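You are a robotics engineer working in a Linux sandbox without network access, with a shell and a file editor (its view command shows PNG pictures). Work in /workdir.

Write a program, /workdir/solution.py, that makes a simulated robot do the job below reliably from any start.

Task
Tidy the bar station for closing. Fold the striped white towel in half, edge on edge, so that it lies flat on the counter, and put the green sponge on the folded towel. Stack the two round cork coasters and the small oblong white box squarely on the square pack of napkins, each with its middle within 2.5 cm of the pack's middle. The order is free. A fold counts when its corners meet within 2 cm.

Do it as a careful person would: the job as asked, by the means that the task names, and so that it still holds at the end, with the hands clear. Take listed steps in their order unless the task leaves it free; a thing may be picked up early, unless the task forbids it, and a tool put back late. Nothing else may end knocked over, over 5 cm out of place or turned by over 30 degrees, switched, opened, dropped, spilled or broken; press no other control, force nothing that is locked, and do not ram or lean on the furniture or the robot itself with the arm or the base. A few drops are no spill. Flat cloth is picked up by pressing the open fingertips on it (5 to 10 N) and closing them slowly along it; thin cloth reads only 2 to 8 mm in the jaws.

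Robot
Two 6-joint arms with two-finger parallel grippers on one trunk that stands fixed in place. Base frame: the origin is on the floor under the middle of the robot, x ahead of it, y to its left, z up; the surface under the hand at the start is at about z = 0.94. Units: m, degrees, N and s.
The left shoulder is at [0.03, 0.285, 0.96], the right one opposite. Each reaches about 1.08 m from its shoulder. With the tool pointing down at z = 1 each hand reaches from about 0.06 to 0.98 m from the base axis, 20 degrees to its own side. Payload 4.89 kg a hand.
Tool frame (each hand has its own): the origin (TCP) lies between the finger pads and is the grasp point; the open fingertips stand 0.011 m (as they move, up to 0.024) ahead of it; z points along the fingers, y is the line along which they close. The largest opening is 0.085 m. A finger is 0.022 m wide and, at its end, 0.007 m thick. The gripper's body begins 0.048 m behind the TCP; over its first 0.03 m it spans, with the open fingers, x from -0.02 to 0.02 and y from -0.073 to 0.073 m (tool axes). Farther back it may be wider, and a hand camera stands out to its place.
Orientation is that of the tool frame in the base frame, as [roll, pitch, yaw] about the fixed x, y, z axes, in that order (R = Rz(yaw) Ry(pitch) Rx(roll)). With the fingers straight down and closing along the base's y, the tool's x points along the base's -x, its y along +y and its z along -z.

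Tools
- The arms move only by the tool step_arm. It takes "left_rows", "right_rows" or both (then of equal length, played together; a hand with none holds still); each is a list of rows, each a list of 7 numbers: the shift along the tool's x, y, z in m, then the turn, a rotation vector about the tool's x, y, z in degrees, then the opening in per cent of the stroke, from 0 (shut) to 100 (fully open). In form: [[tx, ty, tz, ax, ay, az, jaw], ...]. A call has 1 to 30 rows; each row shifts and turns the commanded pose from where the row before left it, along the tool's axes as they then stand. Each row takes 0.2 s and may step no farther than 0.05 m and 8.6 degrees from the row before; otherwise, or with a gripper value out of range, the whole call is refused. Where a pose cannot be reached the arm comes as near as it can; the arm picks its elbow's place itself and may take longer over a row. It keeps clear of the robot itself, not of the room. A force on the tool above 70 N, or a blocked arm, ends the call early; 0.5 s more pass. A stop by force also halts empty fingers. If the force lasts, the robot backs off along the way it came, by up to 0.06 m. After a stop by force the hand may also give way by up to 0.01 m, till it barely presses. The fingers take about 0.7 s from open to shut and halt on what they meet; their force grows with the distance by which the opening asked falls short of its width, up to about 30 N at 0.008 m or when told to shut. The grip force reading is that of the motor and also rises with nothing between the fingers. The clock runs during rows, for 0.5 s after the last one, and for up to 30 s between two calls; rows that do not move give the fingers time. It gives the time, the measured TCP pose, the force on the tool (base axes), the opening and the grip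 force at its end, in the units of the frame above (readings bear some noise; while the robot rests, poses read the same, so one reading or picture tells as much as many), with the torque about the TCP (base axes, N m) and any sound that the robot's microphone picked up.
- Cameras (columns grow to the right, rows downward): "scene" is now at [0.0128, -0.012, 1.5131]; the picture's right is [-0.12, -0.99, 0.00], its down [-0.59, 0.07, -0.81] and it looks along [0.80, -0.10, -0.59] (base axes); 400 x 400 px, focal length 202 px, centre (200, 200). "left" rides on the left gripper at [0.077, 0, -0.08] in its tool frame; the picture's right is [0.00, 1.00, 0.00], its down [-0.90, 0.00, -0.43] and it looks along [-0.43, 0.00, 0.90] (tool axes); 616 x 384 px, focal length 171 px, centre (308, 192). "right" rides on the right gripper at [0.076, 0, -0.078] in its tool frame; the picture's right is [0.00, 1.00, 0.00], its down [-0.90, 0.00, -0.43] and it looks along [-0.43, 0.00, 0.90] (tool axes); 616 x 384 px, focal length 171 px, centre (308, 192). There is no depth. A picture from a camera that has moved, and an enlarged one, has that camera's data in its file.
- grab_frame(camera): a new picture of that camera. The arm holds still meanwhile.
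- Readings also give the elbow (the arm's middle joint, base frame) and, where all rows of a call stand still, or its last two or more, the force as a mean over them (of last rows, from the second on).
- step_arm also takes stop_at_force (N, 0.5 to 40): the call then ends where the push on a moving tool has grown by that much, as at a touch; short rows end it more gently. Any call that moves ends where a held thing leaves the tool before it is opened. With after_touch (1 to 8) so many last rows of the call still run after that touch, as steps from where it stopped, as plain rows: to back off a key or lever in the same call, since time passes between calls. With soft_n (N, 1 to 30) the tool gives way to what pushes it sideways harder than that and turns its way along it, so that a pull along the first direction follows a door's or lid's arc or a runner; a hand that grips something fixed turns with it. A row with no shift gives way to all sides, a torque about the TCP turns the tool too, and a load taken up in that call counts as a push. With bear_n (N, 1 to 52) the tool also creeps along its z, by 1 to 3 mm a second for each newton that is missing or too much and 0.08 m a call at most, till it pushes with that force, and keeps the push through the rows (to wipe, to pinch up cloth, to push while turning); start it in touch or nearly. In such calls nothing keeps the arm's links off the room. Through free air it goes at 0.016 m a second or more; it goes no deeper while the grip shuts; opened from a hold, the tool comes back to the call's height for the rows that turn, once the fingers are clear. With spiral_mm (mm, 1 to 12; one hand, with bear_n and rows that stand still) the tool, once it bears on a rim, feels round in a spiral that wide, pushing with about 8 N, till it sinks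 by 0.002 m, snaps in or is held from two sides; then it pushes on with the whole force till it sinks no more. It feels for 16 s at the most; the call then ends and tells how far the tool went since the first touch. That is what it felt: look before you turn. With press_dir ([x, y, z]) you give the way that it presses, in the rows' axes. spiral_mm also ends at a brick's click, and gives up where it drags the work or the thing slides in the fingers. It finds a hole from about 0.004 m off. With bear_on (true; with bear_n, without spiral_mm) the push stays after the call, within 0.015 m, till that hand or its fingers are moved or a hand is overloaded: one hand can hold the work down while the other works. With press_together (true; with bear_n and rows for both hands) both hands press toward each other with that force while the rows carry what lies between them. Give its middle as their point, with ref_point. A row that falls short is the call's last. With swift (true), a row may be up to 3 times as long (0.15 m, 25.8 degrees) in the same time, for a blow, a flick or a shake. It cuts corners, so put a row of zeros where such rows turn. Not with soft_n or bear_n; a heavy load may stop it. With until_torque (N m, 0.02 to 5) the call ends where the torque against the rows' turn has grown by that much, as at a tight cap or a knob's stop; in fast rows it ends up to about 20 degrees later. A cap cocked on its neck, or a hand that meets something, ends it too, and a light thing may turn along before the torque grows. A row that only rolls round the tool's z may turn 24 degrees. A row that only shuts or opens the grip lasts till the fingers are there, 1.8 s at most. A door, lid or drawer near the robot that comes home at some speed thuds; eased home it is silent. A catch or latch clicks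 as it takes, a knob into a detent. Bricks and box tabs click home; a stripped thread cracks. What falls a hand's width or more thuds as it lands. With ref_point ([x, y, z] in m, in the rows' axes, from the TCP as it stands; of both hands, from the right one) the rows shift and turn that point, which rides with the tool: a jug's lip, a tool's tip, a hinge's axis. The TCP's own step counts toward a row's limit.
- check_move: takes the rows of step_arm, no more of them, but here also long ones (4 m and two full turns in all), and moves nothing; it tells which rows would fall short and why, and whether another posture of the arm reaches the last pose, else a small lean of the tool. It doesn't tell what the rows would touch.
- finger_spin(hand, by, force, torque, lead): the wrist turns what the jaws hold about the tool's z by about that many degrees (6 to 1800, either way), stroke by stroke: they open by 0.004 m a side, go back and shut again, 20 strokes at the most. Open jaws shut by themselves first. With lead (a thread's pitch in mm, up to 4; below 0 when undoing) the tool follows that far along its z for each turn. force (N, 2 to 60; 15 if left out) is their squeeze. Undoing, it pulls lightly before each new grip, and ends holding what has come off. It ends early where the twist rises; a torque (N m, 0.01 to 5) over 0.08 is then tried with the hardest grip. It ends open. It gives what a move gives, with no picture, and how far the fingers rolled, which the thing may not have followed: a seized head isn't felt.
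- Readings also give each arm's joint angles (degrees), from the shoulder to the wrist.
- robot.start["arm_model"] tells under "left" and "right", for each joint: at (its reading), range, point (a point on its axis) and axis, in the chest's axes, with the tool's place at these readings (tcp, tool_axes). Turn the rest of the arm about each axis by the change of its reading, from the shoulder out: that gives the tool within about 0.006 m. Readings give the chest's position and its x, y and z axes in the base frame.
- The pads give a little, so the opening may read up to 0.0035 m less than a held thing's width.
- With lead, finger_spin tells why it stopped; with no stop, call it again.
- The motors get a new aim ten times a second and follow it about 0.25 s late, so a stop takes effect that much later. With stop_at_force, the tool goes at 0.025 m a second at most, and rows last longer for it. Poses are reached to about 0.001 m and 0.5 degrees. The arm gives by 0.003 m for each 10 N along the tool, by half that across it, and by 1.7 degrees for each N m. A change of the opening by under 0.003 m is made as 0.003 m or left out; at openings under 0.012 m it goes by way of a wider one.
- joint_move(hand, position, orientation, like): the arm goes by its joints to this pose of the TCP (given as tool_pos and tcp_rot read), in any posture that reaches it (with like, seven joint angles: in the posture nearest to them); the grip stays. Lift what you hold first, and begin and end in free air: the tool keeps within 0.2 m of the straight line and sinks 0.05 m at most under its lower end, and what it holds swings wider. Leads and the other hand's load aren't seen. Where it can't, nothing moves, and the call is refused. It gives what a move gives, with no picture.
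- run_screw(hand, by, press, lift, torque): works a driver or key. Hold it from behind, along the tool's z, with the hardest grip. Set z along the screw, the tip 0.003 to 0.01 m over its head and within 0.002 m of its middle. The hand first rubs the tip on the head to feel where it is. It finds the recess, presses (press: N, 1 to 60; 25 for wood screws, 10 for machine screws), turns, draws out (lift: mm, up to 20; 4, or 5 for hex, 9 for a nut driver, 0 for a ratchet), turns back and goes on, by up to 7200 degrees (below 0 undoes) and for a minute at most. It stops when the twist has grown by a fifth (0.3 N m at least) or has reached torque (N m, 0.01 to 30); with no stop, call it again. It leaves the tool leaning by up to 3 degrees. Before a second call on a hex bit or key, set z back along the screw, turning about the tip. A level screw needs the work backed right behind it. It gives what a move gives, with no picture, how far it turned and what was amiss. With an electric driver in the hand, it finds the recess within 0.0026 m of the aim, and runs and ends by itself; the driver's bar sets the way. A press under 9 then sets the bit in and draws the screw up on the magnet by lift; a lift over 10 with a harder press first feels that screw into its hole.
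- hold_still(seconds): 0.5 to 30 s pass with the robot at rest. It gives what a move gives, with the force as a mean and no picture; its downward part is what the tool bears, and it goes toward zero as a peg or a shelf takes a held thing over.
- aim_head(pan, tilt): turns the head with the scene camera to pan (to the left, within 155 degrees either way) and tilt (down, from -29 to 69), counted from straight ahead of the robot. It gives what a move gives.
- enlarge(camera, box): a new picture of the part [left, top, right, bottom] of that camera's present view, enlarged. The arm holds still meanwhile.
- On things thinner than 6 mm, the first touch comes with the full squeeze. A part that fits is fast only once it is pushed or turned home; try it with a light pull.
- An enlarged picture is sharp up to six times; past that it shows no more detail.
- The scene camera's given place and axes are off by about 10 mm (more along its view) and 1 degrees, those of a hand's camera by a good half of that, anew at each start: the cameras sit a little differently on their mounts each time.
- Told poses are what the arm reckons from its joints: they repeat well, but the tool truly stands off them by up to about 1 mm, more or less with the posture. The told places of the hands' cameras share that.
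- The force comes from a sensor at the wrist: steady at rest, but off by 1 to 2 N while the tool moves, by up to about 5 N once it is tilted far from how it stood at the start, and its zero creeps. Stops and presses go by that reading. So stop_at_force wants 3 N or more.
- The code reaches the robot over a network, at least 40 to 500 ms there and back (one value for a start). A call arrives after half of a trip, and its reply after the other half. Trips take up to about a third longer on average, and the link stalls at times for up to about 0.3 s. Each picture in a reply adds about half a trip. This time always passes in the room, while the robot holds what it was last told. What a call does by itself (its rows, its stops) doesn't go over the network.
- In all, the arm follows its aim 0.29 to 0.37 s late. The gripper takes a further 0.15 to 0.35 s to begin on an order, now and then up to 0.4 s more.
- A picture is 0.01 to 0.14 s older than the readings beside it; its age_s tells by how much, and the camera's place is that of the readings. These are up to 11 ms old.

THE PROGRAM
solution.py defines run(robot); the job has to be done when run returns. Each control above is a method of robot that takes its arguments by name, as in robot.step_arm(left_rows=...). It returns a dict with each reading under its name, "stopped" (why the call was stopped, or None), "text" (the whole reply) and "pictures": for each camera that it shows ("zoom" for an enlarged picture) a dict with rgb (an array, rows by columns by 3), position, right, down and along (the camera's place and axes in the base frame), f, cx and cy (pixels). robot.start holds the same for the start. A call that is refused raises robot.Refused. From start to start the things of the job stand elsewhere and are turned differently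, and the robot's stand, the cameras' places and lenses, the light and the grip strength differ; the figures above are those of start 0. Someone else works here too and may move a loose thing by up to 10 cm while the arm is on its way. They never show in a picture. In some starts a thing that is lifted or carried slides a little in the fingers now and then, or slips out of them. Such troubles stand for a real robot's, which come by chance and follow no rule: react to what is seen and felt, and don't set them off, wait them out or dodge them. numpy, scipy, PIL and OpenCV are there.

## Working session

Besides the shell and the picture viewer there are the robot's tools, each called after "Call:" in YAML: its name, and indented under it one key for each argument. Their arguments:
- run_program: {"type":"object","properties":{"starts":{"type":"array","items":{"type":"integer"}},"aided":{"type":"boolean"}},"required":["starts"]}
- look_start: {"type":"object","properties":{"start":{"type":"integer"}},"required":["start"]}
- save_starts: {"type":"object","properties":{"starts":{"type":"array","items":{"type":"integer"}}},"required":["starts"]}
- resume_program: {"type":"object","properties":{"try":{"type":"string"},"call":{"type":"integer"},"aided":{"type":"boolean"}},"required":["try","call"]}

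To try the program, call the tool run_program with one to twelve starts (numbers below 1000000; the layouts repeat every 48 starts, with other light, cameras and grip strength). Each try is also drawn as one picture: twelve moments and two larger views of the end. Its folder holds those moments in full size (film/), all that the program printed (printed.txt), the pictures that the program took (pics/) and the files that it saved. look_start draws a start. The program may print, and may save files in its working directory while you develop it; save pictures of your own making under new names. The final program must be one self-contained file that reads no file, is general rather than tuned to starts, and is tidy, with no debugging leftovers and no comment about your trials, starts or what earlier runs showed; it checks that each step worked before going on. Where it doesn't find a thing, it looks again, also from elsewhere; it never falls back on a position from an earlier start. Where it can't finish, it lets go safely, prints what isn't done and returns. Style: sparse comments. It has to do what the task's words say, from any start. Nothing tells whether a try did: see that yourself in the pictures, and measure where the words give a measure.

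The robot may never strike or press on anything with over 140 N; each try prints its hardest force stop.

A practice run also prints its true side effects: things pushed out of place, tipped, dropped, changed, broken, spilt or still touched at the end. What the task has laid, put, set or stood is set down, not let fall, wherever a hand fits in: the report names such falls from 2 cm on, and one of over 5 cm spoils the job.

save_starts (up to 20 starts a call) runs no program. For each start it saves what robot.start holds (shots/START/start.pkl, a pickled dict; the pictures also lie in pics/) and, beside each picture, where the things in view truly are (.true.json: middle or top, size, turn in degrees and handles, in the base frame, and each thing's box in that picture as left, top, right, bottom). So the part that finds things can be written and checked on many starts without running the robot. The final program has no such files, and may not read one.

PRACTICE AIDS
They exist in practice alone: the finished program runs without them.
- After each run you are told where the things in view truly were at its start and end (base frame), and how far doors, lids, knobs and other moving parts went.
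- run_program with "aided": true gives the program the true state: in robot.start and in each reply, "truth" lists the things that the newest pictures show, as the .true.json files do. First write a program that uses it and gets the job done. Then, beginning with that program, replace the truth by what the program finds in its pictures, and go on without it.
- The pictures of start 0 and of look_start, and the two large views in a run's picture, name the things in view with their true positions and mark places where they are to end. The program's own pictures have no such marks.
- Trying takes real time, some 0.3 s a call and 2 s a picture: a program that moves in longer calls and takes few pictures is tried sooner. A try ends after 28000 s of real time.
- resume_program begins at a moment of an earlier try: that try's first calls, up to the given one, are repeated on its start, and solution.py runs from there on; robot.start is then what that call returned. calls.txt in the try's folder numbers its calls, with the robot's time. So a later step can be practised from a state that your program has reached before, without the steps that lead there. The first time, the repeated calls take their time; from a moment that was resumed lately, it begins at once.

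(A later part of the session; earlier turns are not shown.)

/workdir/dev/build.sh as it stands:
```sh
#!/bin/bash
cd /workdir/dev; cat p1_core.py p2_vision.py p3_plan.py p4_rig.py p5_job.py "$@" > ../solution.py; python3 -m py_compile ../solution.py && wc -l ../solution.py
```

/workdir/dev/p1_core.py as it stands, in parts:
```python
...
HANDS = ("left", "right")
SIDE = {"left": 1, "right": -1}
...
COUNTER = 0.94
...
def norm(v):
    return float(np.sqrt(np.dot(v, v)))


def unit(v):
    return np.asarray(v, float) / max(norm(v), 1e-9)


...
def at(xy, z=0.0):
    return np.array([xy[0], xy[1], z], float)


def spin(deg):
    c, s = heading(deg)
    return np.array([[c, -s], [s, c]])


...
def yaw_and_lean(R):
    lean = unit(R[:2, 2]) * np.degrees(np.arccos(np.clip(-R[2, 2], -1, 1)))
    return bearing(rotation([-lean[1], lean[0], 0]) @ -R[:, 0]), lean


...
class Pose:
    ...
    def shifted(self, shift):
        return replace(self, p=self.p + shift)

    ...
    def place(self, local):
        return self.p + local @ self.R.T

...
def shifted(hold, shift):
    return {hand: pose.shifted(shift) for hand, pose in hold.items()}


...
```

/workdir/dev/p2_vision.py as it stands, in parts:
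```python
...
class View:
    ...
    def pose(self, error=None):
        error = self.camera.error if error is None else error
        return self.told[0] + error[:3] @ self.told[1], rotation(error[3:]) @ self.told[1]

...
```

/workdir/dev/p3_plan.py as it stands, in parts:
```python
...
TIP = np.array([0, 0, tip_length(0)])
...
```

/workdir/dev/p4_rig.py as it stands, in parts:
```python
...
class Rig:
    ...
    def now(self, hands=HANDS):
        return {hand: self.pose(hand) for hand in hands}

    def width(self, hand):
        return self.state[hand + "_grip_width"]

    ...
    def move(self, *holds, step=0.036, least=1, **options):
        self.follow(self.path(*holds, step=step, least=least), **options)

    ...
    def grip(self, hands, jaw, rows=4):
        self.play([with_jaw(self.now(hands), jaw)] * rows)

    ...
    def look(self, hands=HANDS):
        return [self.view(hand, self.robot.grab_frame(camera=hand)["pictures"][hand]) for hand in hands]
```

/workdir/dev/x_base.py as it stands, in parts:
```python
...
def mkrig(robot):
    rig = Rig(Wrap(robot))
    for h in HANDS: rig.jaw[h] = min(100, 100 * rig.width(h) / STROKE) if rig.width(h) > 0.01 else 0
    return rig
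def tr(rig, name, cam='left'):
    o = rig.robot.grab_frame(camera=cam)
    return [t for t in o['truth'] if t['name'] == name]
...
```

View /workdir/m1.png

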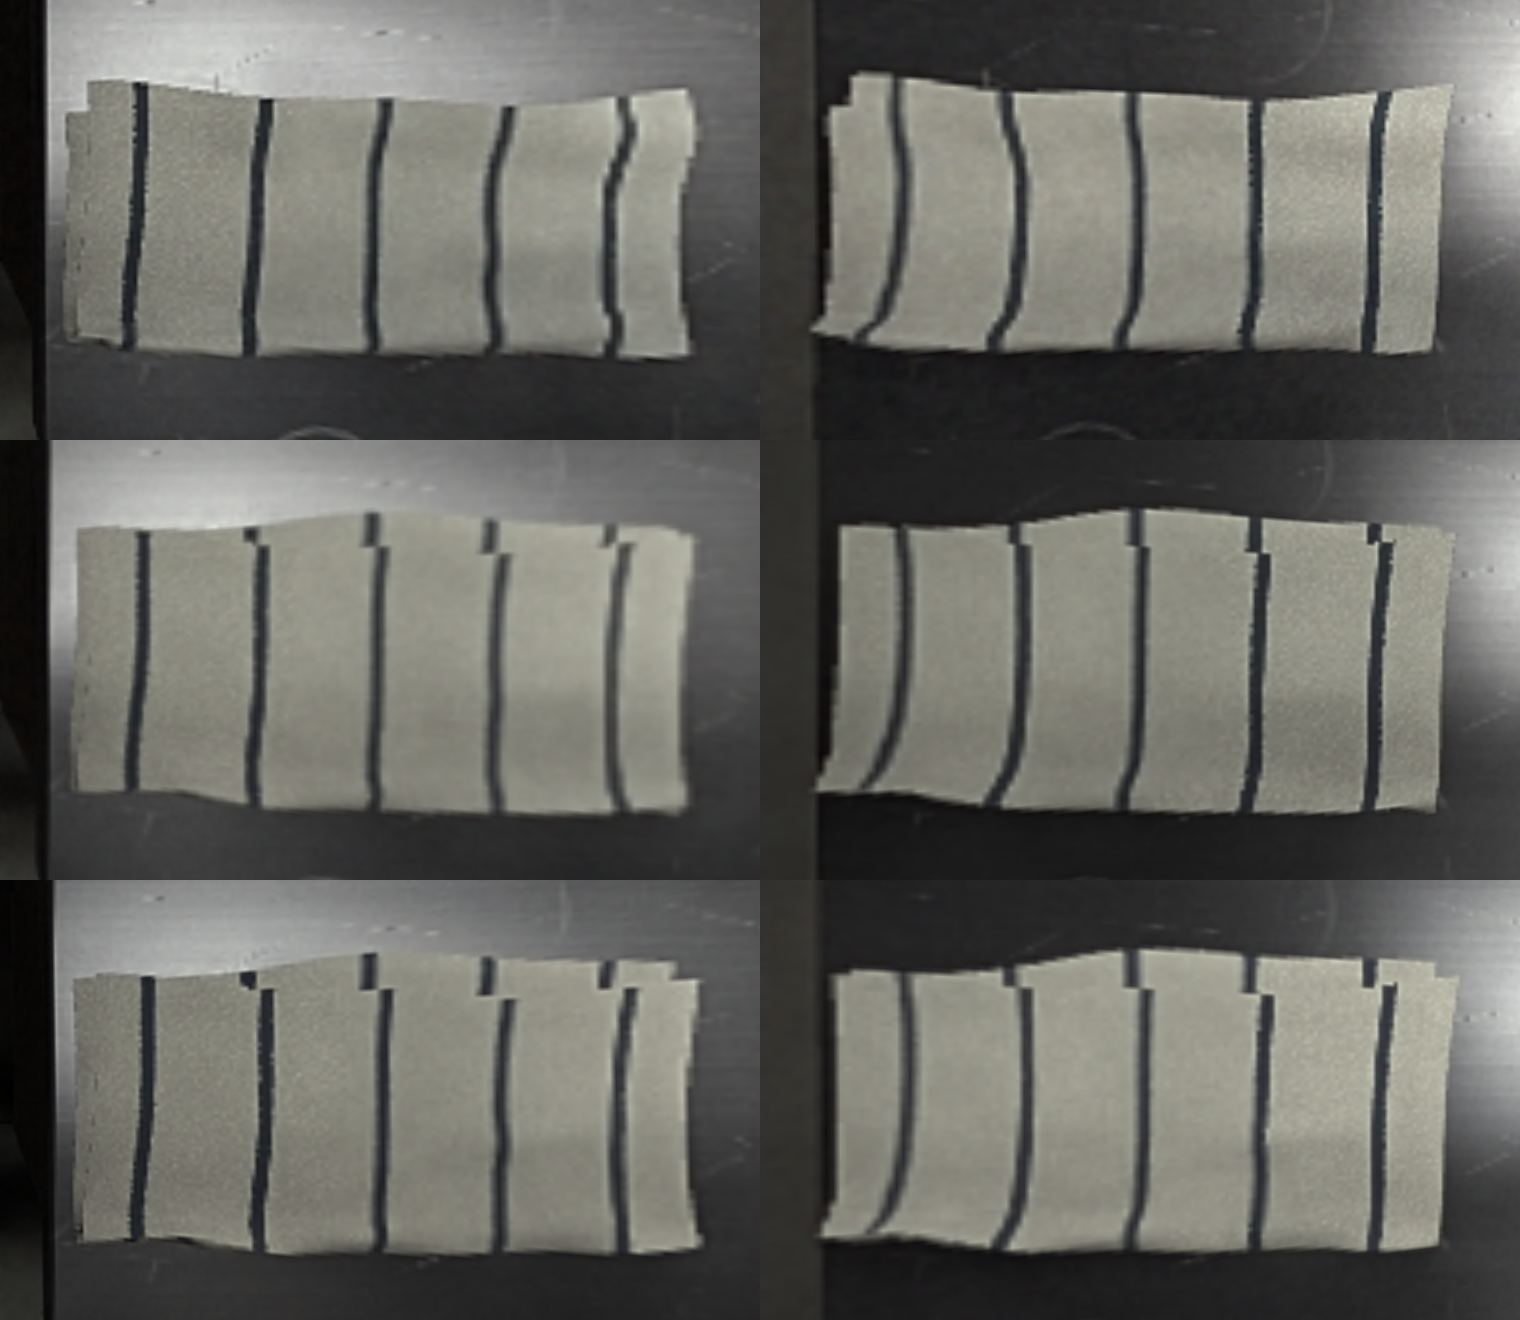

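```bash
cd /workdir/dev; ls -t x*.py | head -5; for f in x7.py x8.py x9.py x10.py x11.py; do echo "### $f"; cat $f | cut -c1-220; done; grep -h "^LAY" old/*.py | sort | uniq -c
```

```text
x12.py
x11.py
x10.py
x9.py
x8.py
### x7.py
def run(robot):
    s = which(robot); variant = {1:'A',2:'A',3:'A',4:'B',5:'B',6:'B',7:'C',8:'C',9:'C',11:'D',12:'D',13:'D'}[s]
    job = true_job(robot); rig = job.rig; K0 = job.corners
    hold = job.scene.pinch_plan(K0); way = job.scene.lay_plan(K0); across = job.scene.middle_line(K0)[1]; line = spin(90) @ across
    def rep(tag):
        K, t = true_towel(rig); gaps(K, K0, across, f"{variant} {tag} top {t['top_z']} open {t['lies_open']}")
    rig.travel(above(hold)); job.pinch(hold)
    rig.move(way[0], step=0.015); rig.move(*way[1:], step=0.015)
    if variant == 'D':
        rig.move(shifted(way[-1], at(-0.008 * across, -0.007)), step=0.004)
    rig.grip(HANDS, 30)
    if variant in 'BD':
        low = {h: p.shifted(UP * (COUNTER + 0.005 - p.lowest)) for h, p in rig.now().items()}
        rig.move(low, shifted(low, at(-0.035 * across)), step=0.006)
    rig.move(backed(rig.now(), 0.06), step=0.015); rep('laid')
    robot.enlarge(camera='left', box=[154, 0, 462, 192])
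    if variant == 'A':
        for inward in (0, 0.035, 0.065):
            pat = {h: p.shifted(at(-SIDE[h] * inward * line, -0.008)) for h, p in way[-1].items()}
            rig.move(shifted(pat, 0.035 * UP)); rig.move(pat, step=0.01); rig.move(shifted(pat, 0.035 * UP)); rep(f'pat {inward}')
    if variant == 'C':
        pat = {h: p.shifted(at(-SIDE[h] * 0.065 * line, -0.007)) for h, p in way[-1].items()}
        end = {h: p.shifted(at(SIDE[h] * 0.02 * line, -0.007)) for h, p in way[-1].items()}
        rig.move(shifted(pat, 0.035 * UP)); rig.move(pat, end, step=0.01); rig.move(shifted(end, 0.05 * UP)); rep('ironed')
    robot.enlarge(camera='left', box=[154, 0, 462, 192])
### x8.py
def rel(rig, K, K0, across):
    """corners relative to the fingertips: per hand (near, far) as (along, inward, z above counter) in cm"""
    line = spin(90) @ across; c = K0.mean(0); out = []
    for h in HANDS:
        tip = rig.pose(h).place(TIP)
        i = sorted([k for k in range(4) if (K0[k] - c) @ line * SIDE[h] > 0], key=lambda k: K0[k] @ across)
        out.append(h[0] + ' ' + ' '.join(f"({(K[k]-tip)[:2] @ across*100:+.1f},{-SIDE[h]*(K[k]-tip)[:2] @ line*100:+.1f},{(K[k][2]-COUNTER)*100:.1f}|{norm(K[k]-tip)*100:.1f})" for k in i) + f" w{rig.width(h)*1000:.1f}")
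    return ' '.join(out)
def run(robot):
    global LAY
    s = which(robot); H = (0.145, 0.16, 0.175)[s % 3]
    LAY = ((0, H), (0.005, 0.135 + (H > 0.15) * 0.01), (0.08, 0.105), (0.13, 0.06), (0.165, 0.012))
    job = true_job(robot); rig = job.rig; K0 = job.corners
    hold = job.scene.pinch_plan(K0); way = job.scene.lay_plan(K0); across = job.scene.middle_line(K0)[1]
    f = open('trace.txt', 'w')
    def rep(tag, pic=True):
        o = rig.robot.grab_frame(camera='left') if pic else rig.state
        t = [t for t in o['truth'] if t['name'] == 'bar towel']
        if t: print(H, tag, rel(rig, np.array(t[0]['own_corners']), K0, across), file=f, flush=True)
    rig.travel(above(hold)); rep('hover'); job.pinch(hold); rep('pinched', False); rep('pinched'); robot.grab_frame(camera='right')
    job.draw(way[0]); rep('top', False); rep('top'); robot.enlarge(camera='scene', box=[60, 100, 260, 300])
    job.draw(way[1], way[2]); rep('mid')
    job.draw(*way[3:]); rep('down')
    rig.grip(HANDS, 30); rig.move(backed(rig.now(), 0.045), step=0.015); job.pat(shifted(way[-1], -0.007 * UP)); rig.move(backed(rig.now(), 0.08))
    K, t = true_towel(rig); gaps(K, K0, across, f"{H} top {t['top_z']}"); print(t, file=f)
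### x9.py
VARS = [(30, 7, 7), (37, 7, 7), (44, 7, 7), (52, 7, 7), (62, 7, 9), (44, 10, 7), (44, 5, 7), (37, 10, 7)]
def run(robot):
    global PINCH_JAW, PINCH_BIAS
    s = which(robot); rng = np.random.default_rng(int(time.time() * 1000) % 100000)
    job = true_job(robot); rig = job.rig; K0 = job.corners; out = []
    def corners():
        t = [t for t in rig.state['truth'] if t['name'] == 'bar towel'][0]
        return np.array(t['own_corners']), t['top_z']
    rig.travel(above(job.scene.pinch_plan(K0))); rig.robot.grab_frame(camera='left'); rig.grip(HANDS, 100, 1)
    for k in range(10):
        PINCH_JAW, force, rows = v = VARS[(k + s) % len(VARS)]; PINCH_BIAS = 0
        K, top = corners(); across = job.scene.middle_line(K[:, :2])[1]
        hold = {h: p.shifted(at(across * rng.uniform(-0.004, 0.005))) for h, p in job.scene.pinch_plan(K[:, :2]).items()}
        try:
            rig.move(backed(hold, 0.03), shifted(hold, 0.012 * UP), step=0.02); rig.touch_down(hold, 0.004)
            rig.play([rig.now()] * 3, bear_n=force); down = rig.now(); K1 = corners()[0]
            rig.play(rig.path(with_jaw(rig.now(), 0), least=rows) + [with_jaw(rig.now(), 0)], bear_n=force); shut = rig.now(); K2 = corners()[0]; w2 = [rig.width(h) for h in HANDS]
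            stop = rig.play(rig.path(backed(rig.now(), 0.025), step=0.008) + [backed(rig.now(), 0.025)])
            out.append(dict(v=v, k=k, K0=K, top=top, K1=K1, K2=K2, K3=corners()[0], w2=w2, w3=[rig.width(h) for h in HANDS], stop=stop, across=across,
                            down={h: p.place(TIP) for h, p in down.items()}, up={h: rig.pose(h).place(TIP) for h in HANDS}))
            pickle.dump(out, open('samples.pkl', 'wb'))
            rig.move(shifted(shut, 0.004 * UP), step=0.008); rig.play([rig.now()] * 3, bear_n=6)
            rig.play(rig.path(with_jaw(rig.now(), 80), least=8), bear_n=6)
            rig.move(shifted(rig.now(), 0.03 * UP))
        except Trouble as t:
            print(k, t); job.let_go()
### x10.py
C_ = ((0, 0.175), (0.005, 0.155), (0.09, 0.11), (0.14, 0.06), (0.18, 0.012))
LAYS = {'A': (0.07, LAY, (22,) * 5, 0.015), 'B': (0.07, ((0, 0.175), (0.005, 0.145), (0.08, 0.105), (0.13, 0.06), (0.165, 0.012)), (22,) * 5, 0.015),
        'C': (0.07, C_, (22,) * 5, 0.015), 'D': (0.09, ((0, 0.175), (0.005, 0.155), (0.11, 0.11), (0.165, 0.06), (0.205, 0.012)), (22,) * 5, 0.015),
        'E': (0.07, C_, (0, 0, 12, 22, 22), 0.015), 'F': (0.07, C_, (22,) * 5, 0.03)}
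def run(robot):
    global PINCH_BIAS
    s = which(robot); rng = np.random.default_rng(int(time.time() * 1000) % 100000)
    job = true_job(robot); rig = job.rig; K0 = job.corners; out = []
    def corners():
        return np.array([t for t in rig.state['truth'] if t['name'] == 'bar towel'][0]['own_corners'])
    def snap(): return corners(), {h: rig.pose(h).place(TIP) for h in HANDS}
    places, across = job.scene.middle_line(K0)
    def at_(d, z, lean): return {h: standing(attitude(bearing(across) - SIDE[h] * 90, lean * across), 0, TIP, xy + d * across, COUNTER + z) for h, xy in places.items()}
    PINCH_BIAS = rng.uniform(0.001, 0.007); hold = job.scene.pinch_plan(K0)
    rig.travel(above(hold)); rig.robot.grab_frame(camera='left'); job.pinch(hold); pinched = snap(); rig.look()
    for k, v in enumerate(rng.permutation(list(LAYS) * 2)):
        ahead, prof, leans, step = LAYS[v]; way = [at_(ahead - d, z, l) for (d, z), l in zip(prof, leans)]
        if k: rig.move(at_(-0.07, 0.1, 10), at_(-0.08, 0.17, 0), at_(-0.07, 0.15, 0), at_(-0.02, 0.09, 0), at_(0.01, 0.035, 0), step=0.02)
        job.draw(way[0]); top = snap()
        rig.move(*way[1:], step=step)
        out.append(dict(v=v, k=k, K0=K0, across=across, pinched=pinched, top=top, down=snap(), w=[rig.width(h) for h in HANDS])); pickle.dump(out, open('samples.pkl', 'wb'))
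### x11.py

# ======== experiment
import pickle
LAY = ((0, 0.175), (0.005, 0.145), (0.08, 0.105), (0.13, 0.06), (0.165, 0.012))
def run(robot):
    job = Job(robot); rig = job.rig; out = []
    job.survey()
    def truth():
        t = [t for t in rig.state['truth'] if t['name'] == 'bar towel']
        return (np.array(t[0]['own_corners']), t[0]['top_z']) if t else None
    def dump(): pickle.dump(out, open('samples.pkl', 'wb'))
    n = 0
    for _ in range(12):
        if hindrance := job.scene.hindrance(job.corners): job.bring(*hindrance, ())
        pull = job.scene.pull_plan(job.corners)
        if not job.hover_over_towel(pull[0] if pull else job.scene.pinch_plan(job.corners)): continue
        if pull:
            job.drag(*pull); job.find_towel(); continue
        way = job.scene.lay_plan(job.corners); rec = dict(n=n, seen0=job.corners, true0=truth(), across=job.scene.middle_line(job.corners)[1]); out.append(rec)
        hold = job.scene.pinch_plan(job.corners)
        job.pinch(hold)
        views = rig.look(); towel = job.things['towel']
        others = [thing for thing in job.things.values() if thing.kind not in ("towel", "sponge")]
        outline = cloth_outline(views, others, replace(towel, size=tuple(np.subtract(towel.size, (0.06, 0.06, 0)))))
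        rec.update(outline=outline, true1=truth(), tips=[p.place(TIP) for p in rig.now().values()], lean=[yaw_and_lean(p.R) for p in hold.values()], towel=towel.__dict__,
                   views=[dict(rgb=v.rgb.astype('u1'), told=v.told, focal=v.focal, centre=v.centre, clear=v.clear, error=v.camera.error, tint=v.camera.tint) for v in views]); dump()
        n += 1
        if n == 4:
            job.lay(way); job.find_towel(); rig.grip(HANDS, 100, 1); rec['true2'] = truth(); dump(); return
        rig.move(backed(rig.now(), -0.021), step=0.008); rig.play([rig.now()] * 3, bear_n=6)
        rig.play(rig.path({h: replace(p, jaw=hold[h].jaw + 14) for h, p in rig.now().items()}, least=7), bear_n=6)
        rig.move(backed(rig.now(), 0.05), step=0.02)
      8 LAY = ((0, 0.145), (0.005, 0.135), (0.08, 0.105), (0.13, 0.06), (0.165, 0.012))
      1 LAY_LEAN = 35
```

```bash
cd /workdir/dev; cat > x13.py <<'E'

def run(robot):
    rig = mkrig(robot)
    for h in HANDS: rig.jaw[h] = 0
    start = rig.now()
    across = unit(sum(yaw_and_lean(p.R)[1] for p in start.values())); line = spin(90) @ across
    def rep(tag, pics=False):
        t = (tr(rig, 'bar towel', 'left') or tr(rig, 'bar towel', 'scene'))[0]
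        K = np.array(t['own_corners'])
        if pics: robot.grab_frame(camera='right')
        out = []
        for h in HANDS:
            tip = rig.pose(h).place(TIP)
            i = sorted(range(4), key=lambda k: -SIDE[h] * K[k][:2] @ line)[:2]
            out.append(h[0] + f' tip z {(tip[2]-COUNTER)*100:.1f} ' + ' '.join(f"c{k}({(K[k]-tip)[:2] @ across*100:+.1f},{-SIDE[h]*(K[k]-tip)[:2] @ line*100:+.1f},{(K[k][2]-COUNTER)*100:.1f}|{norm(K[k]-tip)*100:.1f})" for k in sorted(i)) + f" w{rig.width(h)*1000:.1f}")
        print(tag, ' '.join(out))
    rep('top', True)
    pts = [(0.005, 0.135), (0.03, 0.125), (0.055, 0.115), (0.08, 0.105), (0.105, 0.082), (0.13, 0.06), (0.165, 0.012)]
    for d, z in pts:
        rig.move(shifted(start, at(-d * across, z - 0.145)), step=0.015); rep(f'{d} {z}', d in (0.055, 0.105))
E
./build.sh x_base.py x13.py
```

```text
1551 ../solution.py
```

Call:
resume_program:
  try: "049_start273"
  call: 25
  aided: true

```text
start 273: the program ran to its end; ended at 71 s after 18 calls; force stops 0; side effects: bar towel is still touched; picture: runs/050_start273/film.png
truly, at the start (base frame, m): bar towel middle [0.594, 0.181, 0.941], its own corners [[0.74, 0.023, 0.941], [0.742, 0.325, 0.941], [0.458, 0.333, 0.941], [0.456, 0.032, 0.943]], 100% lying open; coaster middle [0.724, -0.037, 0.943], turned 93.0 degrees; napkin pack middle [0.751, -0.168, 0.96], turned 177.0 degrees; coaster middle [0.562, -0.345, 0.943], turned -102.0 degrees; cocktail pick box middle [0.921, -0.104, 0.955], turned 90.0 degrees; sponge middle [1.081, 0.215, 0.956]; rinser plate middle [0.745, -0.338, 0.963], slid to -0.0 (shut 0.0, open 0.006); ice block middle [0.69, -0.558, 1.01], turned 85.0 degrees
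truly, at the end (base frame, m): bar towel middle [0.557, 0.186, 0.944], its own corners [[0.622, 0.027, 0.941], [0.625, 0.328, 0.941], [0.594, 0.338, 0.941], [0.579, 0.04, 0.941]], 46% lying open; coaster middle [0.724, -0.037, 0.943], turned 93.0 degrees; napkin pack middle [0.751, -0.168, 0.96], turned 177.0 degrees; coaster middle [0.562, -0.345, 0.943], turned -102.0 degrees; cocktail pick box middle [0.921, -0.104, 0.955], turned 90.0 degrees; sponge middle [1.081, 0.215, 0.956]
truly, parts that move: rinser plate slides from 0 (shut) to 6 (open) mm: -0 at the start, -0 to -0 on the way, -0 at the end
top l tip z 14.7 c1(-0.3,-2.0,2.9|12.0) c2(-2.9,-3.1,2.3|13.1) w2.4 r tip z 14.7 c0(+0.8,-2.7,2.3|12.7) c3(-2.6,-1.6,1.2|13.8) w2.0
0.005 0.135 l tip z 13.7 c1(+0.2,-2.1,1.9|12.0) c2(-2.2,-2.9,1.2|13.0) w2.4 r tip z 13.7 c0(+0.3,-2.7,1.3|12.7) c3(-1.2,-1.7,0.3|13.6) w2.0
0.03 0.125 l tip z 12.7 c1(-0.2,-2.0,0.9|12.0) c2(-2.2,-3.0,0.2|13.1) w2.4 r tip z 12.7 c0(+0.6,-2.6,0.3|12.7) c3(-2.9,-1.6,0.2|12.9) w2.0
0.055 0.115 l tip z 11.6 c1(+1.7,-2.1,0.1|11.8) c2(-1.0,-3.4,0.1|12.1) w2.4 r tip z 11.7 c0(+3.2,-2.6,0.1|12.3) c3(-2.5,-1.5,0.2|11.8) w2.0
0.08 0.105 l tip z 10.7 c1(+4.6,-2.2,0.1|11.8) c2(+1.3,-3.3,0.1|11.2) w2.4 r tip z 10.7 c0(+5.5,-2.4,0.1|12.2) c3(-0.1,-1.4,0.2|10.6) w2.0
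0.105 0.082 l tip z 8.4 c1(+6.8,-2.4,0.1|11.0) c2(+3.6,-3.4,0.1|9.7) w2.4 r tip z 8.3 c0(+8.1,-2.4,0.1|11.8) c3(+2.5,-1.4,0.2|8.6) w2.0
0.13 0.06 l tip z 6.1 c1(+8.3,-2.2,0.1|10.5) c2(+5.2,-3.2,0.1|8.6) w2.4 r tip z 6.2 c0(+9.0,-2.4,0.1|11.1) c3(+4.6,-1.3,0.2|7.7) w2.0
0.165 0.012 l tip z 1.4 c1(+11.6,-2.2,0.1|11.8) c2(+8.4,-3.1,0.1|9.1) w2.4 r tip z 1.4 c0(+12.1,-2.6,0.1|12.4) c3(+7.7,-1.4,0.1|8.0) w2.0
```

Call:
resume_program:
  try: "049_start275"
  call: 25
  aided: true

```text
start 275: the program ran to its end; ended at 73 s after 18 calls; force stops 0; side effects: bar towel is still touched; picture: runs/051_start275/film.png
truly, at the start (base frame, m): bar towel middle [0.594, 0.181, 0.941], its own corners [[0.74, 0.023, 0.941], [0.742, 0.325, 0.941], [0.458, 0.333, 0.941], [0.456, 0.032, 0.943]], 100% lying open; coaster middle [0.509, -0.093, 0.943], turned -121.0 degrees; napkin pack middle [0.888, -0.206, 0.96], turned 85.0 degrees; coaster middle [0.566, -0.326, 0.943], turned -34.0 degrees; cocktail pick box middle [0.805, 0.066, 0.955], turned 90.0 degrees; sponge middle [0.938, 0.21, 0.956]; rinser plate middle [0.745, -0.338, 0.963], slid to -0.0 (shut 0.0, open 0.006); ice block middle [0.69, -0.558, 1.01], turned 85.0 degrees
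truly, at the end (base frame, m): bar towel middle [0.561, 0.185, 0.944], its own corners [[0.627, 0.027, 0.943], [0.631, 0.329, 0.943], [0.63, 0.336, 0.941], [0.63, 0.035, 0.941]], 50% lying open; coaster middle [0.509, -0.093, 0.943], turned -121.0 degrees; napkin pack middle [0.888, -0.206, 0.96], turned 85.0 degrees; coaster middle [0.566, -0.326, 0.943], turned -34.0 degrees; cocktail pick box middle [0.805, 0.066, 0.955], turned 90.0 degrees; sponge middle [0.938, 0.21, 0.956]
truly, parts that move: rinser plate slides from 0 (shut) to 6 (open) mm: -0 at the start, -0 to -0 on the way, -0 at the end
top l tip z 14.6 c1(+0.8,-2.0,2.3|12.5) c2(+0.5,-2.8,2.0|13.0) w2.8 r tip z 14.7 c0(+0.0,-2.6,2.0|12.9) c3(-0.9,-1.7,1.4|13.4) w7.6
0.005 0.135 l tip z 13.7 c1(+0.4,-2.1,1.3|12.6) c2(+0.1,-2.8,1.0|13.0) w2.8 r tip z 13.7 c0(-0.1,-2.5,1.1|12.9) c3(-0.6,-1.8,0.5|13.4) w7.6
0.03 0.125 l tip z 12.6 c1(+1.0,-2.1,0.3|12.5) c2(+0.7,-2.8,0.1|12.8) w2.8 r tip z 12.7 c0(+1.2,-2.6,0.3|12.7) c3(+1.2,-1.9,0.1|12.7) w7.6
0.055 0.115 l tip z 11.6 c1(+3.6,-2.1,0.1|12.3) c2(+3.3,-2.8,0.1|12.3) w2.8 r tip z 11.7 c0(+3.2,-2.4,0.2|12.2) c3(+3.3,-1.7,0.1|12.2) w7.6
0.08 0.105 l tip z 10.6 c1(+4.3,-2.2,0.3|11.4) c2(+4.1,-2.9,0.1|11.6) w2.8 r tip z 10.6 c0(+4.4,-2.5,0.2|11.6) c3(+4.5,-1.8,0.1|11.6) w7.6
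0.105 0.082 l tip z 8.4 c1(+6.7,-2.1,0.3|10.7) c2(+6.5,-2.8,0.1|10.9) w2.8 r tip z 8.4 c0(+6.7,-2.5,0.3|10.8) c3(+6.9,-1.8,0.1|11.0) w7.6
0.13 0.06 l tip z 6.1 c1(+9.1,-2.1,0.3|11.0) c2(+9.0,-2.9,0.1|11.2) w2.8 r tip z 6.1 c0(+9.1,-2.5,0.3|11.1) c3(+9.3,-1.8,0.1|11.2) w7.6
0.165 0.012 l tip z 1.3 c1(+12.1,-2.3,0.3|12.4) c2(+12.0,-2.9,0.1|12.4) w2.8 r tip z 1.4 c0(+12.6,-2.5,0.3|12.8) c3(+12.8,-1.7,0.1|13.0) w7.6
```

```bash
cd /workdir/runs; python3 - <<'E'
import cv2,glob,numpy as np
rows=[]
for r in ('050_start273','051_start275'):
    F=sorted((f for f in glob.glob(r+'/pics/*.png') if '/000_' not in f),key=lambda f:int(f.split('/')[-1].split('_')[0])); print([f.split('/')[-1] for f in F])
    F=[f for f in F if 'scene' not in f]
    rows.append(np.hstack([cv2.imread(f) for f in F[:2]]))
cv2.imwrite('/workdir/m1.png',cv2.resize(np.vstack(rows),None,fx=1.3,fy=1.3))
E
```

```text
['032_left.png', '033_right.png', '036_left.png', '038_left.png', '040_left.png', '041_right.png', '043_left.png', '046_left.png', '047_right.png', '049_left.png', '051_left.png']
['032_left.png', '033_right.png', '036_left.png', '038_left.png', '040_left.png', '041_right.png', '044_left.png', '046_left.png', '047_right.png', '049_left.png', '052_left.png']
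```

View /workdir/m1.png

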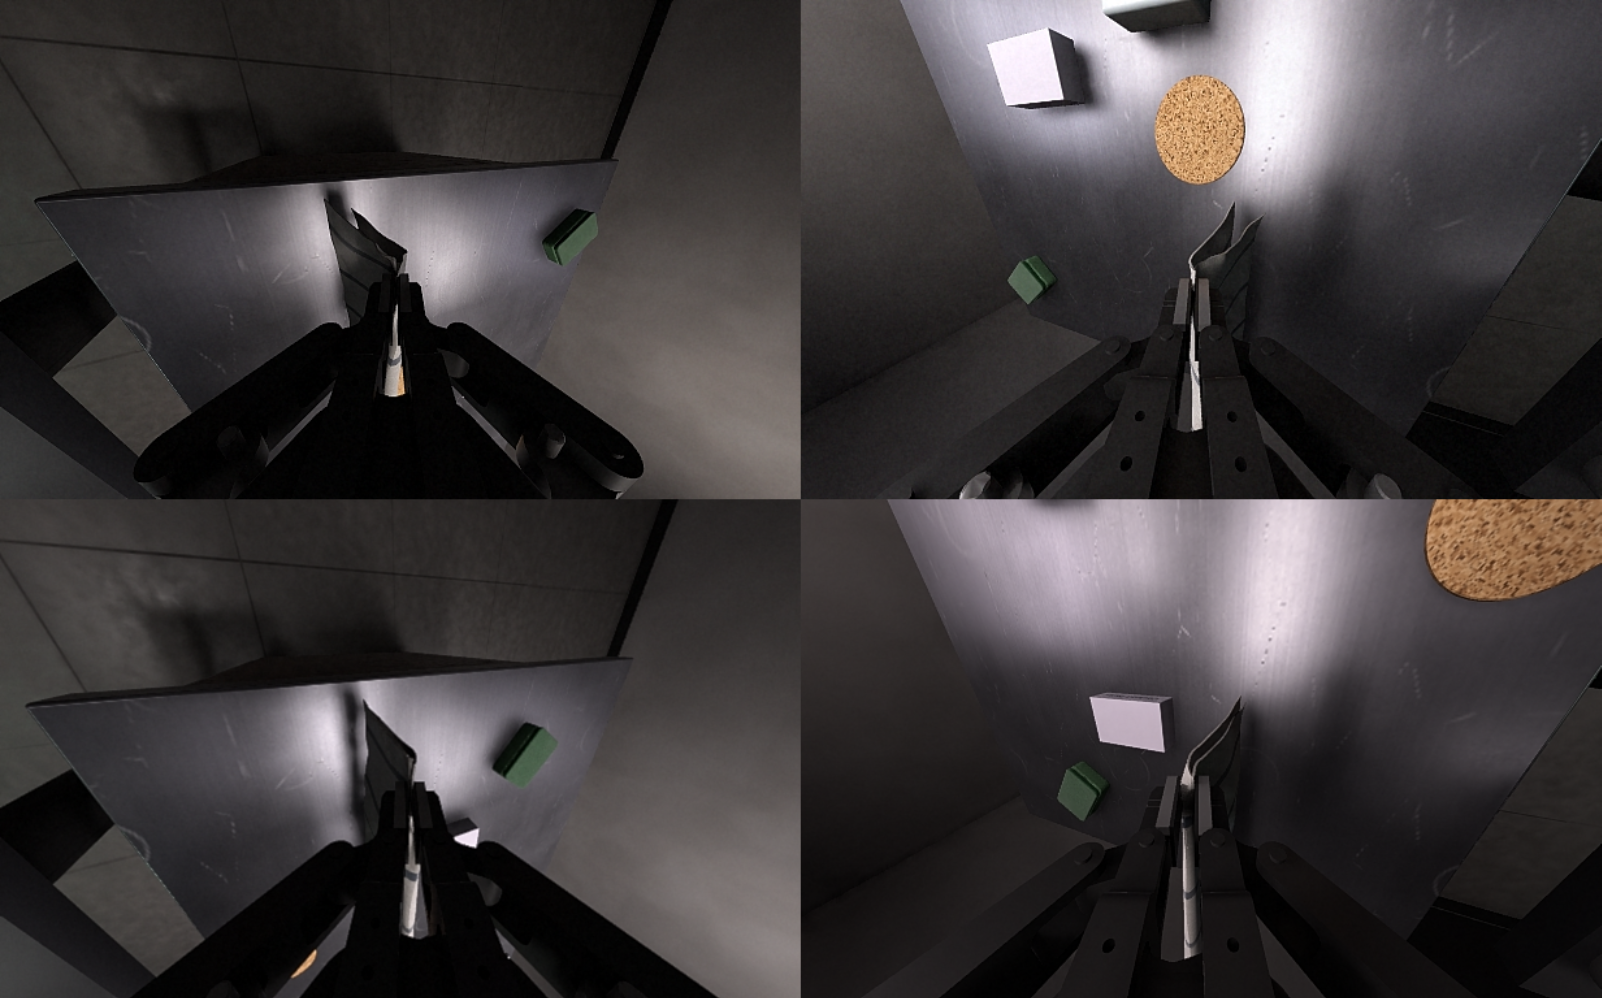

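```bash
cd /workdir/runs; ls -d */samples.pkl | sed 's/_start.*//' | uniq -c; ls -d *_start51 *_start228; for r in $(ls -d *_start51) 042_start228; do echo $r; sed -n 15,34p $r/calls.txt | awk '{printf "%s:%s%s ",$1,$2,substr($4,1,1)}'; echo; grep -h "^LAY\|^PINCH" $r/solution.py; done; cd ../dev; cat ana10.py; python3 ana10.py 2>&1 | tail -30 | cut -c1-200
```

```text
      8 036
      8 037
      8 038
034_start51
035_start51
036_start51
037_start51
038_start51
042_start228
044_start228
034_start51
15:16.2g 16:34.6s 17:34.7g 18:34.8g 19:37.3s 20:39.4s 21:41.6s 22:42.9s 23:50.7s 24:52.5s 25:55.4s 26:59.6s 27:61.8s 28:63.5s 29:65.7s 30:68.5s 31:71.8s 32:74.4s 33:74.5g 34:74.6g 
PINCH_JAW, PINCH_INSET, PINCH_BIAS = 44, 0.023, 0.0015
LAY = ((0, 0.145), (0.005, 0.135), (0.08, 0.105), (0.13, 0.06), (0.165, 0.012))
035_start51
15:28.2g 16:31.0s 17:31.1g 18:33.3s 19:35.0s 20:37.0s 21:39.8s 22:43.1s 23:44.7s 24:44.8g 
PINCH_JAW, PINCH_INSET, PINCH_BIAS = 44, 0.023, 0.0015
LAY = ((0, 0.145), (0.005, 0.135), (0.08, 0.105), (0.13, 0.06), (0.165, 0.012))
036_start51
15:34.1s 16:35.9s 17:37.9s 18:46.9s 19:48.6s 20:50.2s 21:51.6s 22:56.1s 23:57.3s 24:59.4s 25:61.0s 26:62.7s 27:64.0s 28:71.6s 29:73.4s 30:74.9s 31:76.3s 32:82.1s 33:83.2s 34:84.6s 
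PINCH_JAW, PINCH_INSET, PINCH_BIAS = 44, 0.023, 0.0015
LAY = ((0, 0.145), (0.005, 0.135), (0.08, 0.105), (0.13, 0.06), (0.165, 0.012))
037_start51
15:41.6s 16:46.4s 17:49.3s 18:52.5s 19:57.3s 20:60.5s 21:65.4s 22:70.4s 23:73.6s 24:78.3s 25:83.1s 26:86.1s 27:90.7s 28:95.5s 29:98.4s 30:101.6s 31:106.4s 32:109.4s 33:113.9s 34:118.7s 
PINCH_JAW, PINCH_INSET, PINCH_BIAS = 44, 0.023, 0.0015
LAY = ((0, 0.145), (0.005, 0.135), (0.08, 0.105), (0.13, 0.06), (0.165, 0.012))
LAYS = {'A': (0.07, LAY, (22,) * 5, 0.015), 'B': (0.07, ((0, 0.175), (0.005, 0.145), (0.08, 0.105), (0.13, 0.06), (0.165, 0.012)), (22,) * 5, 0.015),
038_start51
15:16.2g 16:37.8s 17:37.9g 18:38.0g 19:40.6s 20:42.6s 21:44.6s 22:46.0s 23:54.7s 24:56.5s 25:56.5g 26:56.6g 27:58.5s 28:59.9s 29:63.9s 30:65.4s 31:67.4s 32:67.5g 33:67.6g 34:69.9s 
PINCH_JAW, PINCH_INSET, PINCH_BIAS = 44, 0.023, 0.0015
LAY = ((0, 0.145), (0.005, 0.135), (0.08, 0.105), (0.13, 0.06), (0.165, 0.012))
LAY = ((0, 0.175), (0.005, 0.145), (0.08, 0.105), (0.13, 0.06), (0.165, 0.012))
042_start228
15:19.4g 16:41.9s 17:42.1g 18:42.4g 19:45.2s 20:47.3s 21:49.6s 22:51.1s 23:54.9s 24:56.8s 25:59.9s 26:64.2s 27:66.5s 28:68.4s 29:70.5s 30:73.4s 31:76.9s 32:79.6s 33:79.9g 34:80.2g 
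PINCH_JAW, PINCH_INSET, PINCH_BIAS = 44, 0.023, 0.0015
LAY = ((0, 0.145), (0.005, 0.135), (0.08, 0.105), (0.13, 0.06), (0.165, 0.012))
import pickle,glob,sys,numpy as np,collections
np.set_printoptions(precision=1,suppress=True,linewidth=220,sign=' ')
R=collections.defaultdict(list)
for f in sorted(sum((glob.glob(f'/workdir/runs/{r}_*/samples.pkl') for r in sys.argv[1:]),[])):
    S=pickle.load(open(f,'rb')); row=[]
    for s in S:
        ac=s['across']; line=np.array([-ac[1],ac[0]]); K0=s['K0'][:,:2]; c=K0.mean(0); r=[]
        for h,sg in (('left',1),('right',-1)):
            n,fa=sorted([k for k in range(4) if (K0[k]-c)@line*sg>0],key=lambda k:K0[k]@ac)
            K,p=s['pinched']; pn,pf=-(K[n]-p[h])[:2]@ac*1e3,(K[fa]-p[h])[:2]@ac*1e3
            K,p=s['down']; dn,df=(K[n]-p[h])[:2]@ac*1e3,(K[fa]-p[h])[:2]@ac*1e3
            r+=[pf-pn,pn-dn,pf-df]
        R[s['v']].append(r); row.append(f"{s['v']}{r[1]:.0f}/{r[2]:.0f},{r[4]:.0f}/{r[5]:.0f}")
    print(f.split('/')[-2][4:],f'{r[0]:.0f} {r[3]:.0f}',np.round(np.array(S[0]['w'])*1e3),' '.join(row))
for v,r in sorted(R.items()):
    r=np.array(r); near=r[:,[1,4]].ravel(); far=r[:,[2,5]].ravel()
    print(v,len(r),'near slack',np.quantile(near,[.1,.5,.75,.9,1]),'far slack',np.quantile(far,[.1,.5,.75,.9,1]),'bad',(np.abs(near-far-2)>8).sum())
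```

```bash
cd /workdir/dev; python3 ana10.py 037 2>&1 | cut -c1-260
```

```text
start49 -22 -3 [ 2.  5.] B-3/-5,-0/2 E-1/-6,1/-0 D-3/0,1/2 A-3/4,1/1 E-1/9,2/0 C-2/13,37/3 D-3/14,39/3 F-2/15,39/3 C-2/14,39/1 B-3/15,38/2 F-3/16,39/2 A-3/15,37/1
start50 -21 -6 [ 2.  6.] B-2/-4,-2/-2 E-1/-4,-3/-4 C-0/-1,-3/-2 D-2/2,-4/-3 F-1/1,-3/-2 B-1/3,-3/-2 D-2/2,-3/-2 A-1/1,-3/-2 A-1/2,-3/-2 F-1/3,-3/-2 C-1/3,-3/-2 E-2/1,-3/-4
start51 -13 -5 [ 8.  7.] C-1/-4,-2/-5 E-1/-2,-2/-5 F-2/-3,-2/-6 D-1/-3,-3/-5 E-1/-3,-2/-5 B-1/-3,-3/-5 F-1/-3,-3/-6 B-1/-3,-3/-5 A-1/-3,-2/-5 C-1/-3,-2/-4 D-2/-4,-3/-4 A-1/-3,-3/-5
start52 -14 -5 [ 7.  7.] F-0/-4,-4/-6 A0/-4,-3/-5 E1/-5,-4/-6 E0/-4,-4/-7 D-0/-4,-4/-5 D-2/-3,-4/-5 B-2/-5,-3/-5 A-1/-4,-4/-6 C-1/-5,-4/-5 C-1/-4,-3/-5 F-2/-4,-3/-6 B-1/-4,-4/-5
start53 -13 -4 [ 6.  6.] A-3/-6,-3/-3 B-3/-5,-2/-1 E-2/-5,-3/-3 F-2/-6,-2/-2 F-3/-5,-2/-2 B-2/-5,-2/-2 A-3/-5,-3/-3 C-3/-5,-2/-1 E-3/-5,-2/-2 D-3/-5,-2/-2 C-3/-4,-1/-1 D-3/-5,-2/-1
start54 -9 -3 [ 8.  6.] A1/-4,-2/-3 A-1/-2,-4/-3 F-1/-3,-3/-4 C-1/-2,37/-2 E-2/-1,34/-3 B-2/-2,34/-1 D-2/-1,33/-2 B-2/-2,33/-2 D-3/-1,34/-1 F-1/-0,33/-2 E-2/0,33/-3 C-2/-1,33/-1
start55 -20 -3 [ 2.  7.] B-1/-3,-6/-3 C-1/-3,-5/-2 A-1/-2,-6/-3 C-1/-2,-6/-3 F-0/-2,-6/-3 A-0/-1,-6/-3 D-0/-2,-7/-3 E-1/-1,-6/-4 B-1/1,-6/-3 E-1/-1,-6/-3 D-1/1,-6/-2 F-1/2,-7/-4
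start56 -23 -5 [ 2.  5.] F-1/-5,-1/-1 E-1/-6,0/-0 B-1/-5,2/0 D-2/-4,0/-0 F-1/-3,2/-1 A-1/-2,0/-0 B-1/-2,1/0 C-1/-1,1/-1 A-2/-0,-0/-1 C-1/-1,1/-1 D-1/-0,1/-1 E1/1,-0/-2
A 16 near slack [-3.9 -1.9 -0.8  0.4 36.6] far slack [-5.1 -2.7 -0.7  1.4 15.2] bad 3
B 16 near slack [-3.1 -1.9 -0.9  1.8 38.2] far slack [-5.3 -2.5 -1.4  1.7 14.5] bad 4
C 16 near slack [-3.4 -1.3 -0.6 30.  38.8] far slack [-4.5 -2.  -0.9  2.4 14. ] bad 6
D 16 near slack [-3.7 -1.9 -0.8  1.  38.8] far slack [-4.7 -1.8 -0.3  1.9 13.7] bad 4
E 16 near slack [-3.8 -1.4 -0.1  0.9 34.1] far slack [-5.9 -3.1 -0.9  0.5  8.8] bad 3
F 16 near slack [-3.5 -1.8 -0.7  1.6 39.3] far slack [-5.7 -2.5 -0.7  2.6 15.5] bad 5
```

```bash
cd /workdir/dev; cat > x14.py <<'E'

def run(robot):
    rig = mkrig(robot)
    for h in HANDS: rig.jaw[h] = 0
    start = rig.now()
    across = unit(sum(yaw_and_lean(p.R)[1] for p in start.values())); line = spin(90) @ across
    def rep(tag):
        K = np.array([t for t in rig.state['truth'] if t['name'] == 'bar towel'][0]['own_corners']); out = []
        for h in HANDS:
            tip = rig.pose(h).place(TIP)
            i = sorted(range(4), key=lambda k: -SIDE[h] * K[k][:2] @ line)[:2]
            out.append(h[0] + ' ' + ' '.join(f"c{k}({(K[k]-tip)[:2] @ across*100:+.1f},{-SIDE[h]*(K[k]-tip)[:2] @ line*100:+.1f},{(K[k][2]-COUNTER)*100:.1f}|{norm(K[k]-tip)*100:.1f})" for k in sorted(i)) + f" w{rig.width(h)*1000:.1f}")
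        print(tag, ' '.join(out))
    def go(*pts): rig.move(*[shifted(start, at(-d * across, z - 0.145)) for d, z in pts], step=0.015); rep(str(pts[-1]))
    rig.look(); rig.grip(HANDS, 0, 1); rep('top')
    go((0, 0.16)); go((0, 0.18)); rig.look()
    go((0.005, 0.145)); go((0.08, 0.105), (0.13, 0.06), (0.165, 0.012))
E
./build.sh x_base.py x14.py
```

```text
1548 ../solution.py
```

Call:
resume_program:
  try: "049_start273"
  call: 25
  aided: true

```text
start 273: the program ran to its end; ended at 69 s after 9 calls; force stops 0; side effects: bar towel is still touched; picture: runs/052_start273/film.png
truly, at the start (base frame, m): bar towel middle [0.594, 0.181, 0.941], its own corners [[0.74, 0.023, 0.941], [0.742, 0.325, 0.941], [0.458, 0.333, 0.941], [0.456, 0.032, 0.943]], 100% lying open; coaster middle [0.724, -0.037, 0.943], turned 93.0 degrees; napkin pack middle [0.751, -0.168, 0.96], turned 177.0 degrees; coaster middle [0.562, -0.345, 0.943], turned -102.0 degrees; cocktail pick box middle [0.921, -0.104, 0.955], turned 90.0 degrees; sponge middle [1.081, 0.215, 0.956]; rinser plate middle [0.745, -0.338, 0.963], slid to -0.0 (shut 0.0, open 0.006); ice block middle [0.69, -0.558, 1.01], turned 85.0 degrees
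truly, at the end (base frame, m): bar towel middle [0.56, 0.185, 0.944], its own corners [[0.624, 0.026, 0.942], [0.627, 0.326, 0.941], [0.59, 0.333, 0.941], [0.633, 0.038, 0.941]], 49% lying open; coaster middle [0.724, -0.037, 0.943], turned 93.0 degrees; napkin pack middle [0.751, -0.168, 0.96], turned 177.0 degrees; coaster middle [0.562, -0.345, 0.943], turned -102.0 degrees; cocktail pick box middle [0.921, -0.104, 0.955], turned 90.0 degrees; sponge middle [1.081, 0.215, 0.956]
truly, parts that move: rinser plate slides from 0 (shut) to 6 (open) mm: -0 at the start, -0 to -0 on the way, -0 at the end
top l c1(-0.0,-2.0,2.9|12.0) c2(-2.5,-3.1,2.3|13.0) w2.4 r c0(-0.0,-2.7,2.3|12.6) c3(-2.0,-1.6,1.1|13.8) w2.0
(0, 0.16) l c1(-0.0,-2.0,4.4|11.9) c2(-2.4,-3.1,3.7|13.1) w2.4 r c0(+0.0,-2.7,3.7|12.8) c3(-2.2,-1.6,2.7|13.7) w2.0
(0, 0.18) l c1(+0.1,-2.0,6.4|12.0) c2(-2.5,-3.1,5.8|13.0) w2.4 r c0(+0.0,-2.7,5.8|12.7) c3(-2.3,-1.6,4.7|13.8) w2.0
(0.005, 0.145) l c1(+0.2,-2.0,2.9|11.9) c2(-2.3,-3.0,2.2|13.0) w2.4 r c0(-0.0,-2.7,2.2|12.7) c3(-2.3,-1.6,1.2|13.7) w2.0
(0.165, 0.012) l c1(+11.7,-2.0,0.1|12.0) c2(+8.0,-2.6,0.1|8.5) w2.4 r c0(+12.2,-2.6,0.2|12.5) c3(+13.0,-1.3,0.1|13.2) w2.0
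```

Call:
resume_program:
  try: "042_start228"
  call: 25
  aided: true

```text
start 228: the program ran to its end; ended at 71 s after 9 calls; force stops 0; side effects: bar towel is still touched; picture: runs/053_start228/film.png
truly, at the start (base frame, m): bar towel middle [0.544, 0.231, 0.941], its own corners [[0.69, 0.073, 0.941], [0.692, 0.375, 0.941], [0.408, 0.383, 0.941], [0.406, 0.082, 0.943]], 100% lying open; mixing counter top [0.76, -0.6, 0.94], turned 90.0 degrees; coaster middle [0.554, -0.171, 0.943], turned 112.0 degrees; napkin pack middle [0.902, -0.09, 0.96], turned 157.0 degrees; coaster middle [0.439, -0.34, 0.943], turned -177.0 degrees; cocktail pick box middle [0.881, 0.103, 0.955], turned 90.0 degrees; sponge middle [0.956, 0.255, 0.956]; rinser plate middle [0.695, -0.288, 0.963], slid to -0.0 (shut 0.0, open 0.006); ice block middle [0.64, -0.508, 1.01], turned 85.0 degrees; small shaker tin middle [0.775, -0.525, 1.183], turned 90.0 degrees; shaker tin middle [0.775, -0.525, 1.05], turned 90.0 degrees; cutting board middle [0.579, -0.584, 0.96], turned 92.0 degrees
truly, at the end (base frame, m): bar towel middle [0.502, 0.233, 0.945], its own corners [[0.565, 0.074, 0.941], [0.58, 0.375, 0.941], [0.538, 0.381, 0.941], [0.562, 0.097, 0.941]], 44% lying open; coaster middle [0.554, -0.171, 0.943], turned 112.0 degrees; napkin pack middle [0.902, -0.09, 0.96], turned 157.0 degrees; coaster middle [0.439, -0.34, 0.943], turned -177.0 degrees; cocktail pick box middle [0.881, 0.103, 0.955], turned 90.0 degrees; sponge middle [0.956, 0.255, 0.956]
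truly, parts that move: rinser plate slides from 0 (shut) to 6 (open) mm: -0 at the start, -0 to -0 on the way, -0 at the end
top l c1(+0.3,-2.0,2.3|12.5) c2(-3.0,-2.2,3.0|12.2) w2.1 r c0(+1.0,-2.7,2.3|12.7) c3(+0.5,-1.9,2.5|12.3) w2.3
(0, 0.16) l c1(+0.3,-1.9,3.8|12.5) c2(-3.0,-2.2,4.5|12.2) w2.1 r c0(+1.1,-2.8,3.8|12.8) c3(+0.5,-1.9,4.0|12.4) w2.3
(0, 0.18) l c1(+0.3,-2.0,5.8|12.5) c2(-2.9,-2.3,6.4|12.3) w2.1 r c0(+1.1,-2.8,5.7|12.8) c3(+0.6,-1.9,5.9|12.4) w2.3
(0.005, 0.145) l c1(+0.3,-1.9,2.3|12.5) c2(-2.9,-2.2,2.9|12.3) w2.1 r c0(+1.1,-2.7,2.3|12.8) c3(+0.5,-1.9,2.5|12.4) w2.3
(0.165, 0.012) l c1(+12.1,-2.0,0.1|12.3) c2(+7.9,-2.5,0.1|8.3) w2.1 r c0(+11.6,-2.8,0.1|12.0) c3(+11.2,-0.6,0.1|11.3) w2.3
```

Call:
resume_program:
  try: "034_start51"
  call: 25
  aided: true

```text
start 51: the program ran to its end; ended at 65 s after 9 calls; force stops 0; side effects: bar towel is still touched; picture: runs/054_start51/film.png
truly, at the start (base frame, m): bar towel middle [0.544, 0.131, 0.941], its own corners [[0.69, -0.027, 0.941], [0.692, 0.275, 0.941], [0.408, 0.283, 0.941], [0.406, -0.018, 0.943]], 100% lying open; mixing counter top [0.76, -0.7, 0.94], turned 90.0 degrees; coaster middle [0.594, -0.196, 0.943], turned -92.0 degrees; napkin pack middle [0.731, -0.099, 0.96], turned 138.0 degrees; coaster middle [0.542, -0.389, 0.943], turned 117.0 degrees; cocktail pick box middle [1.012, -0.031, 0.955], turned 90.0 degrees; sponge middle [0.78, 0.108, 0.956]; rinser plate middle [0.695, -0.388, 0.963], slid to -0.0 (shut 0.0, open 0.006); ice block middle [0.64, -0.608, 1.01], turned 85.0 degrees
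truly, at the end (base frame, m): bar towel middle [0.512, 0.136, 0.943], its own corners [[0.576, -0.024, 0.942], [0.584, 0.278, 0.943], [0.576, 0.288, 0.941], [0.58, -0.014, 0.941]], 49% lying open; napkin pack middle [0.731, -0.099, 0.96], turned 138.0 degrees; cocktail pick box middle [1.012, -0.031, 0.955], turned 90.0 degrees; sponge middle [0.78, 0.108, 0.956]
truly, parts that move: rinser plate slides from 0 (shut) to 6 (open) mm: -0 at the start, -0 to -0 on the way, -0 at the end
top l c1(+0.6,-2.1,2.5|12.3) c2(-1.0,-2.8,2.3|12.7) w2.4 r c0(+0.5,-2.9,2.5|12.5) c3(-2.7,-2.0,1.8|13.3) w2.4
(0, 0.16) l c1(+0.7,-2.1,4.1|12.3) c2(-1.0,-2.9,3.9|12.7) w2.4 r c0(+0.2,-2.9,3.9|12.7) c3(-2.8,-2.0,3.3|13.4) w2.4
(0, 0.18) l c1(+0.7,-2.0,5.9|12.3) c2(-1.1,-2.7,5.8|12.6) w2.4 r c0(+0.3,-2.9,5.9|12.6) c3(-2.8,-2.1,5.3|13.3) w2.4
(0.005, 0.145) l c1(+0.8,-1.9,2.5|12.3) c2(-0.9,-2.7,2.3|12.7) w2.4 r c0(+0.2,-2.9,2.5|12.6) c3(-2.7,-2.0,1.9|13.3) w2.4
(0.165, 0.012) l c1(+12.2,-2.2,0.3|12.4) c2(+11.3,-3.2,0.1|11.8) w2.4 r c0(+12.3,-2.7,0.2|12.7) c3(+12.7,-1.7,0.1|12.9) w2.4
```

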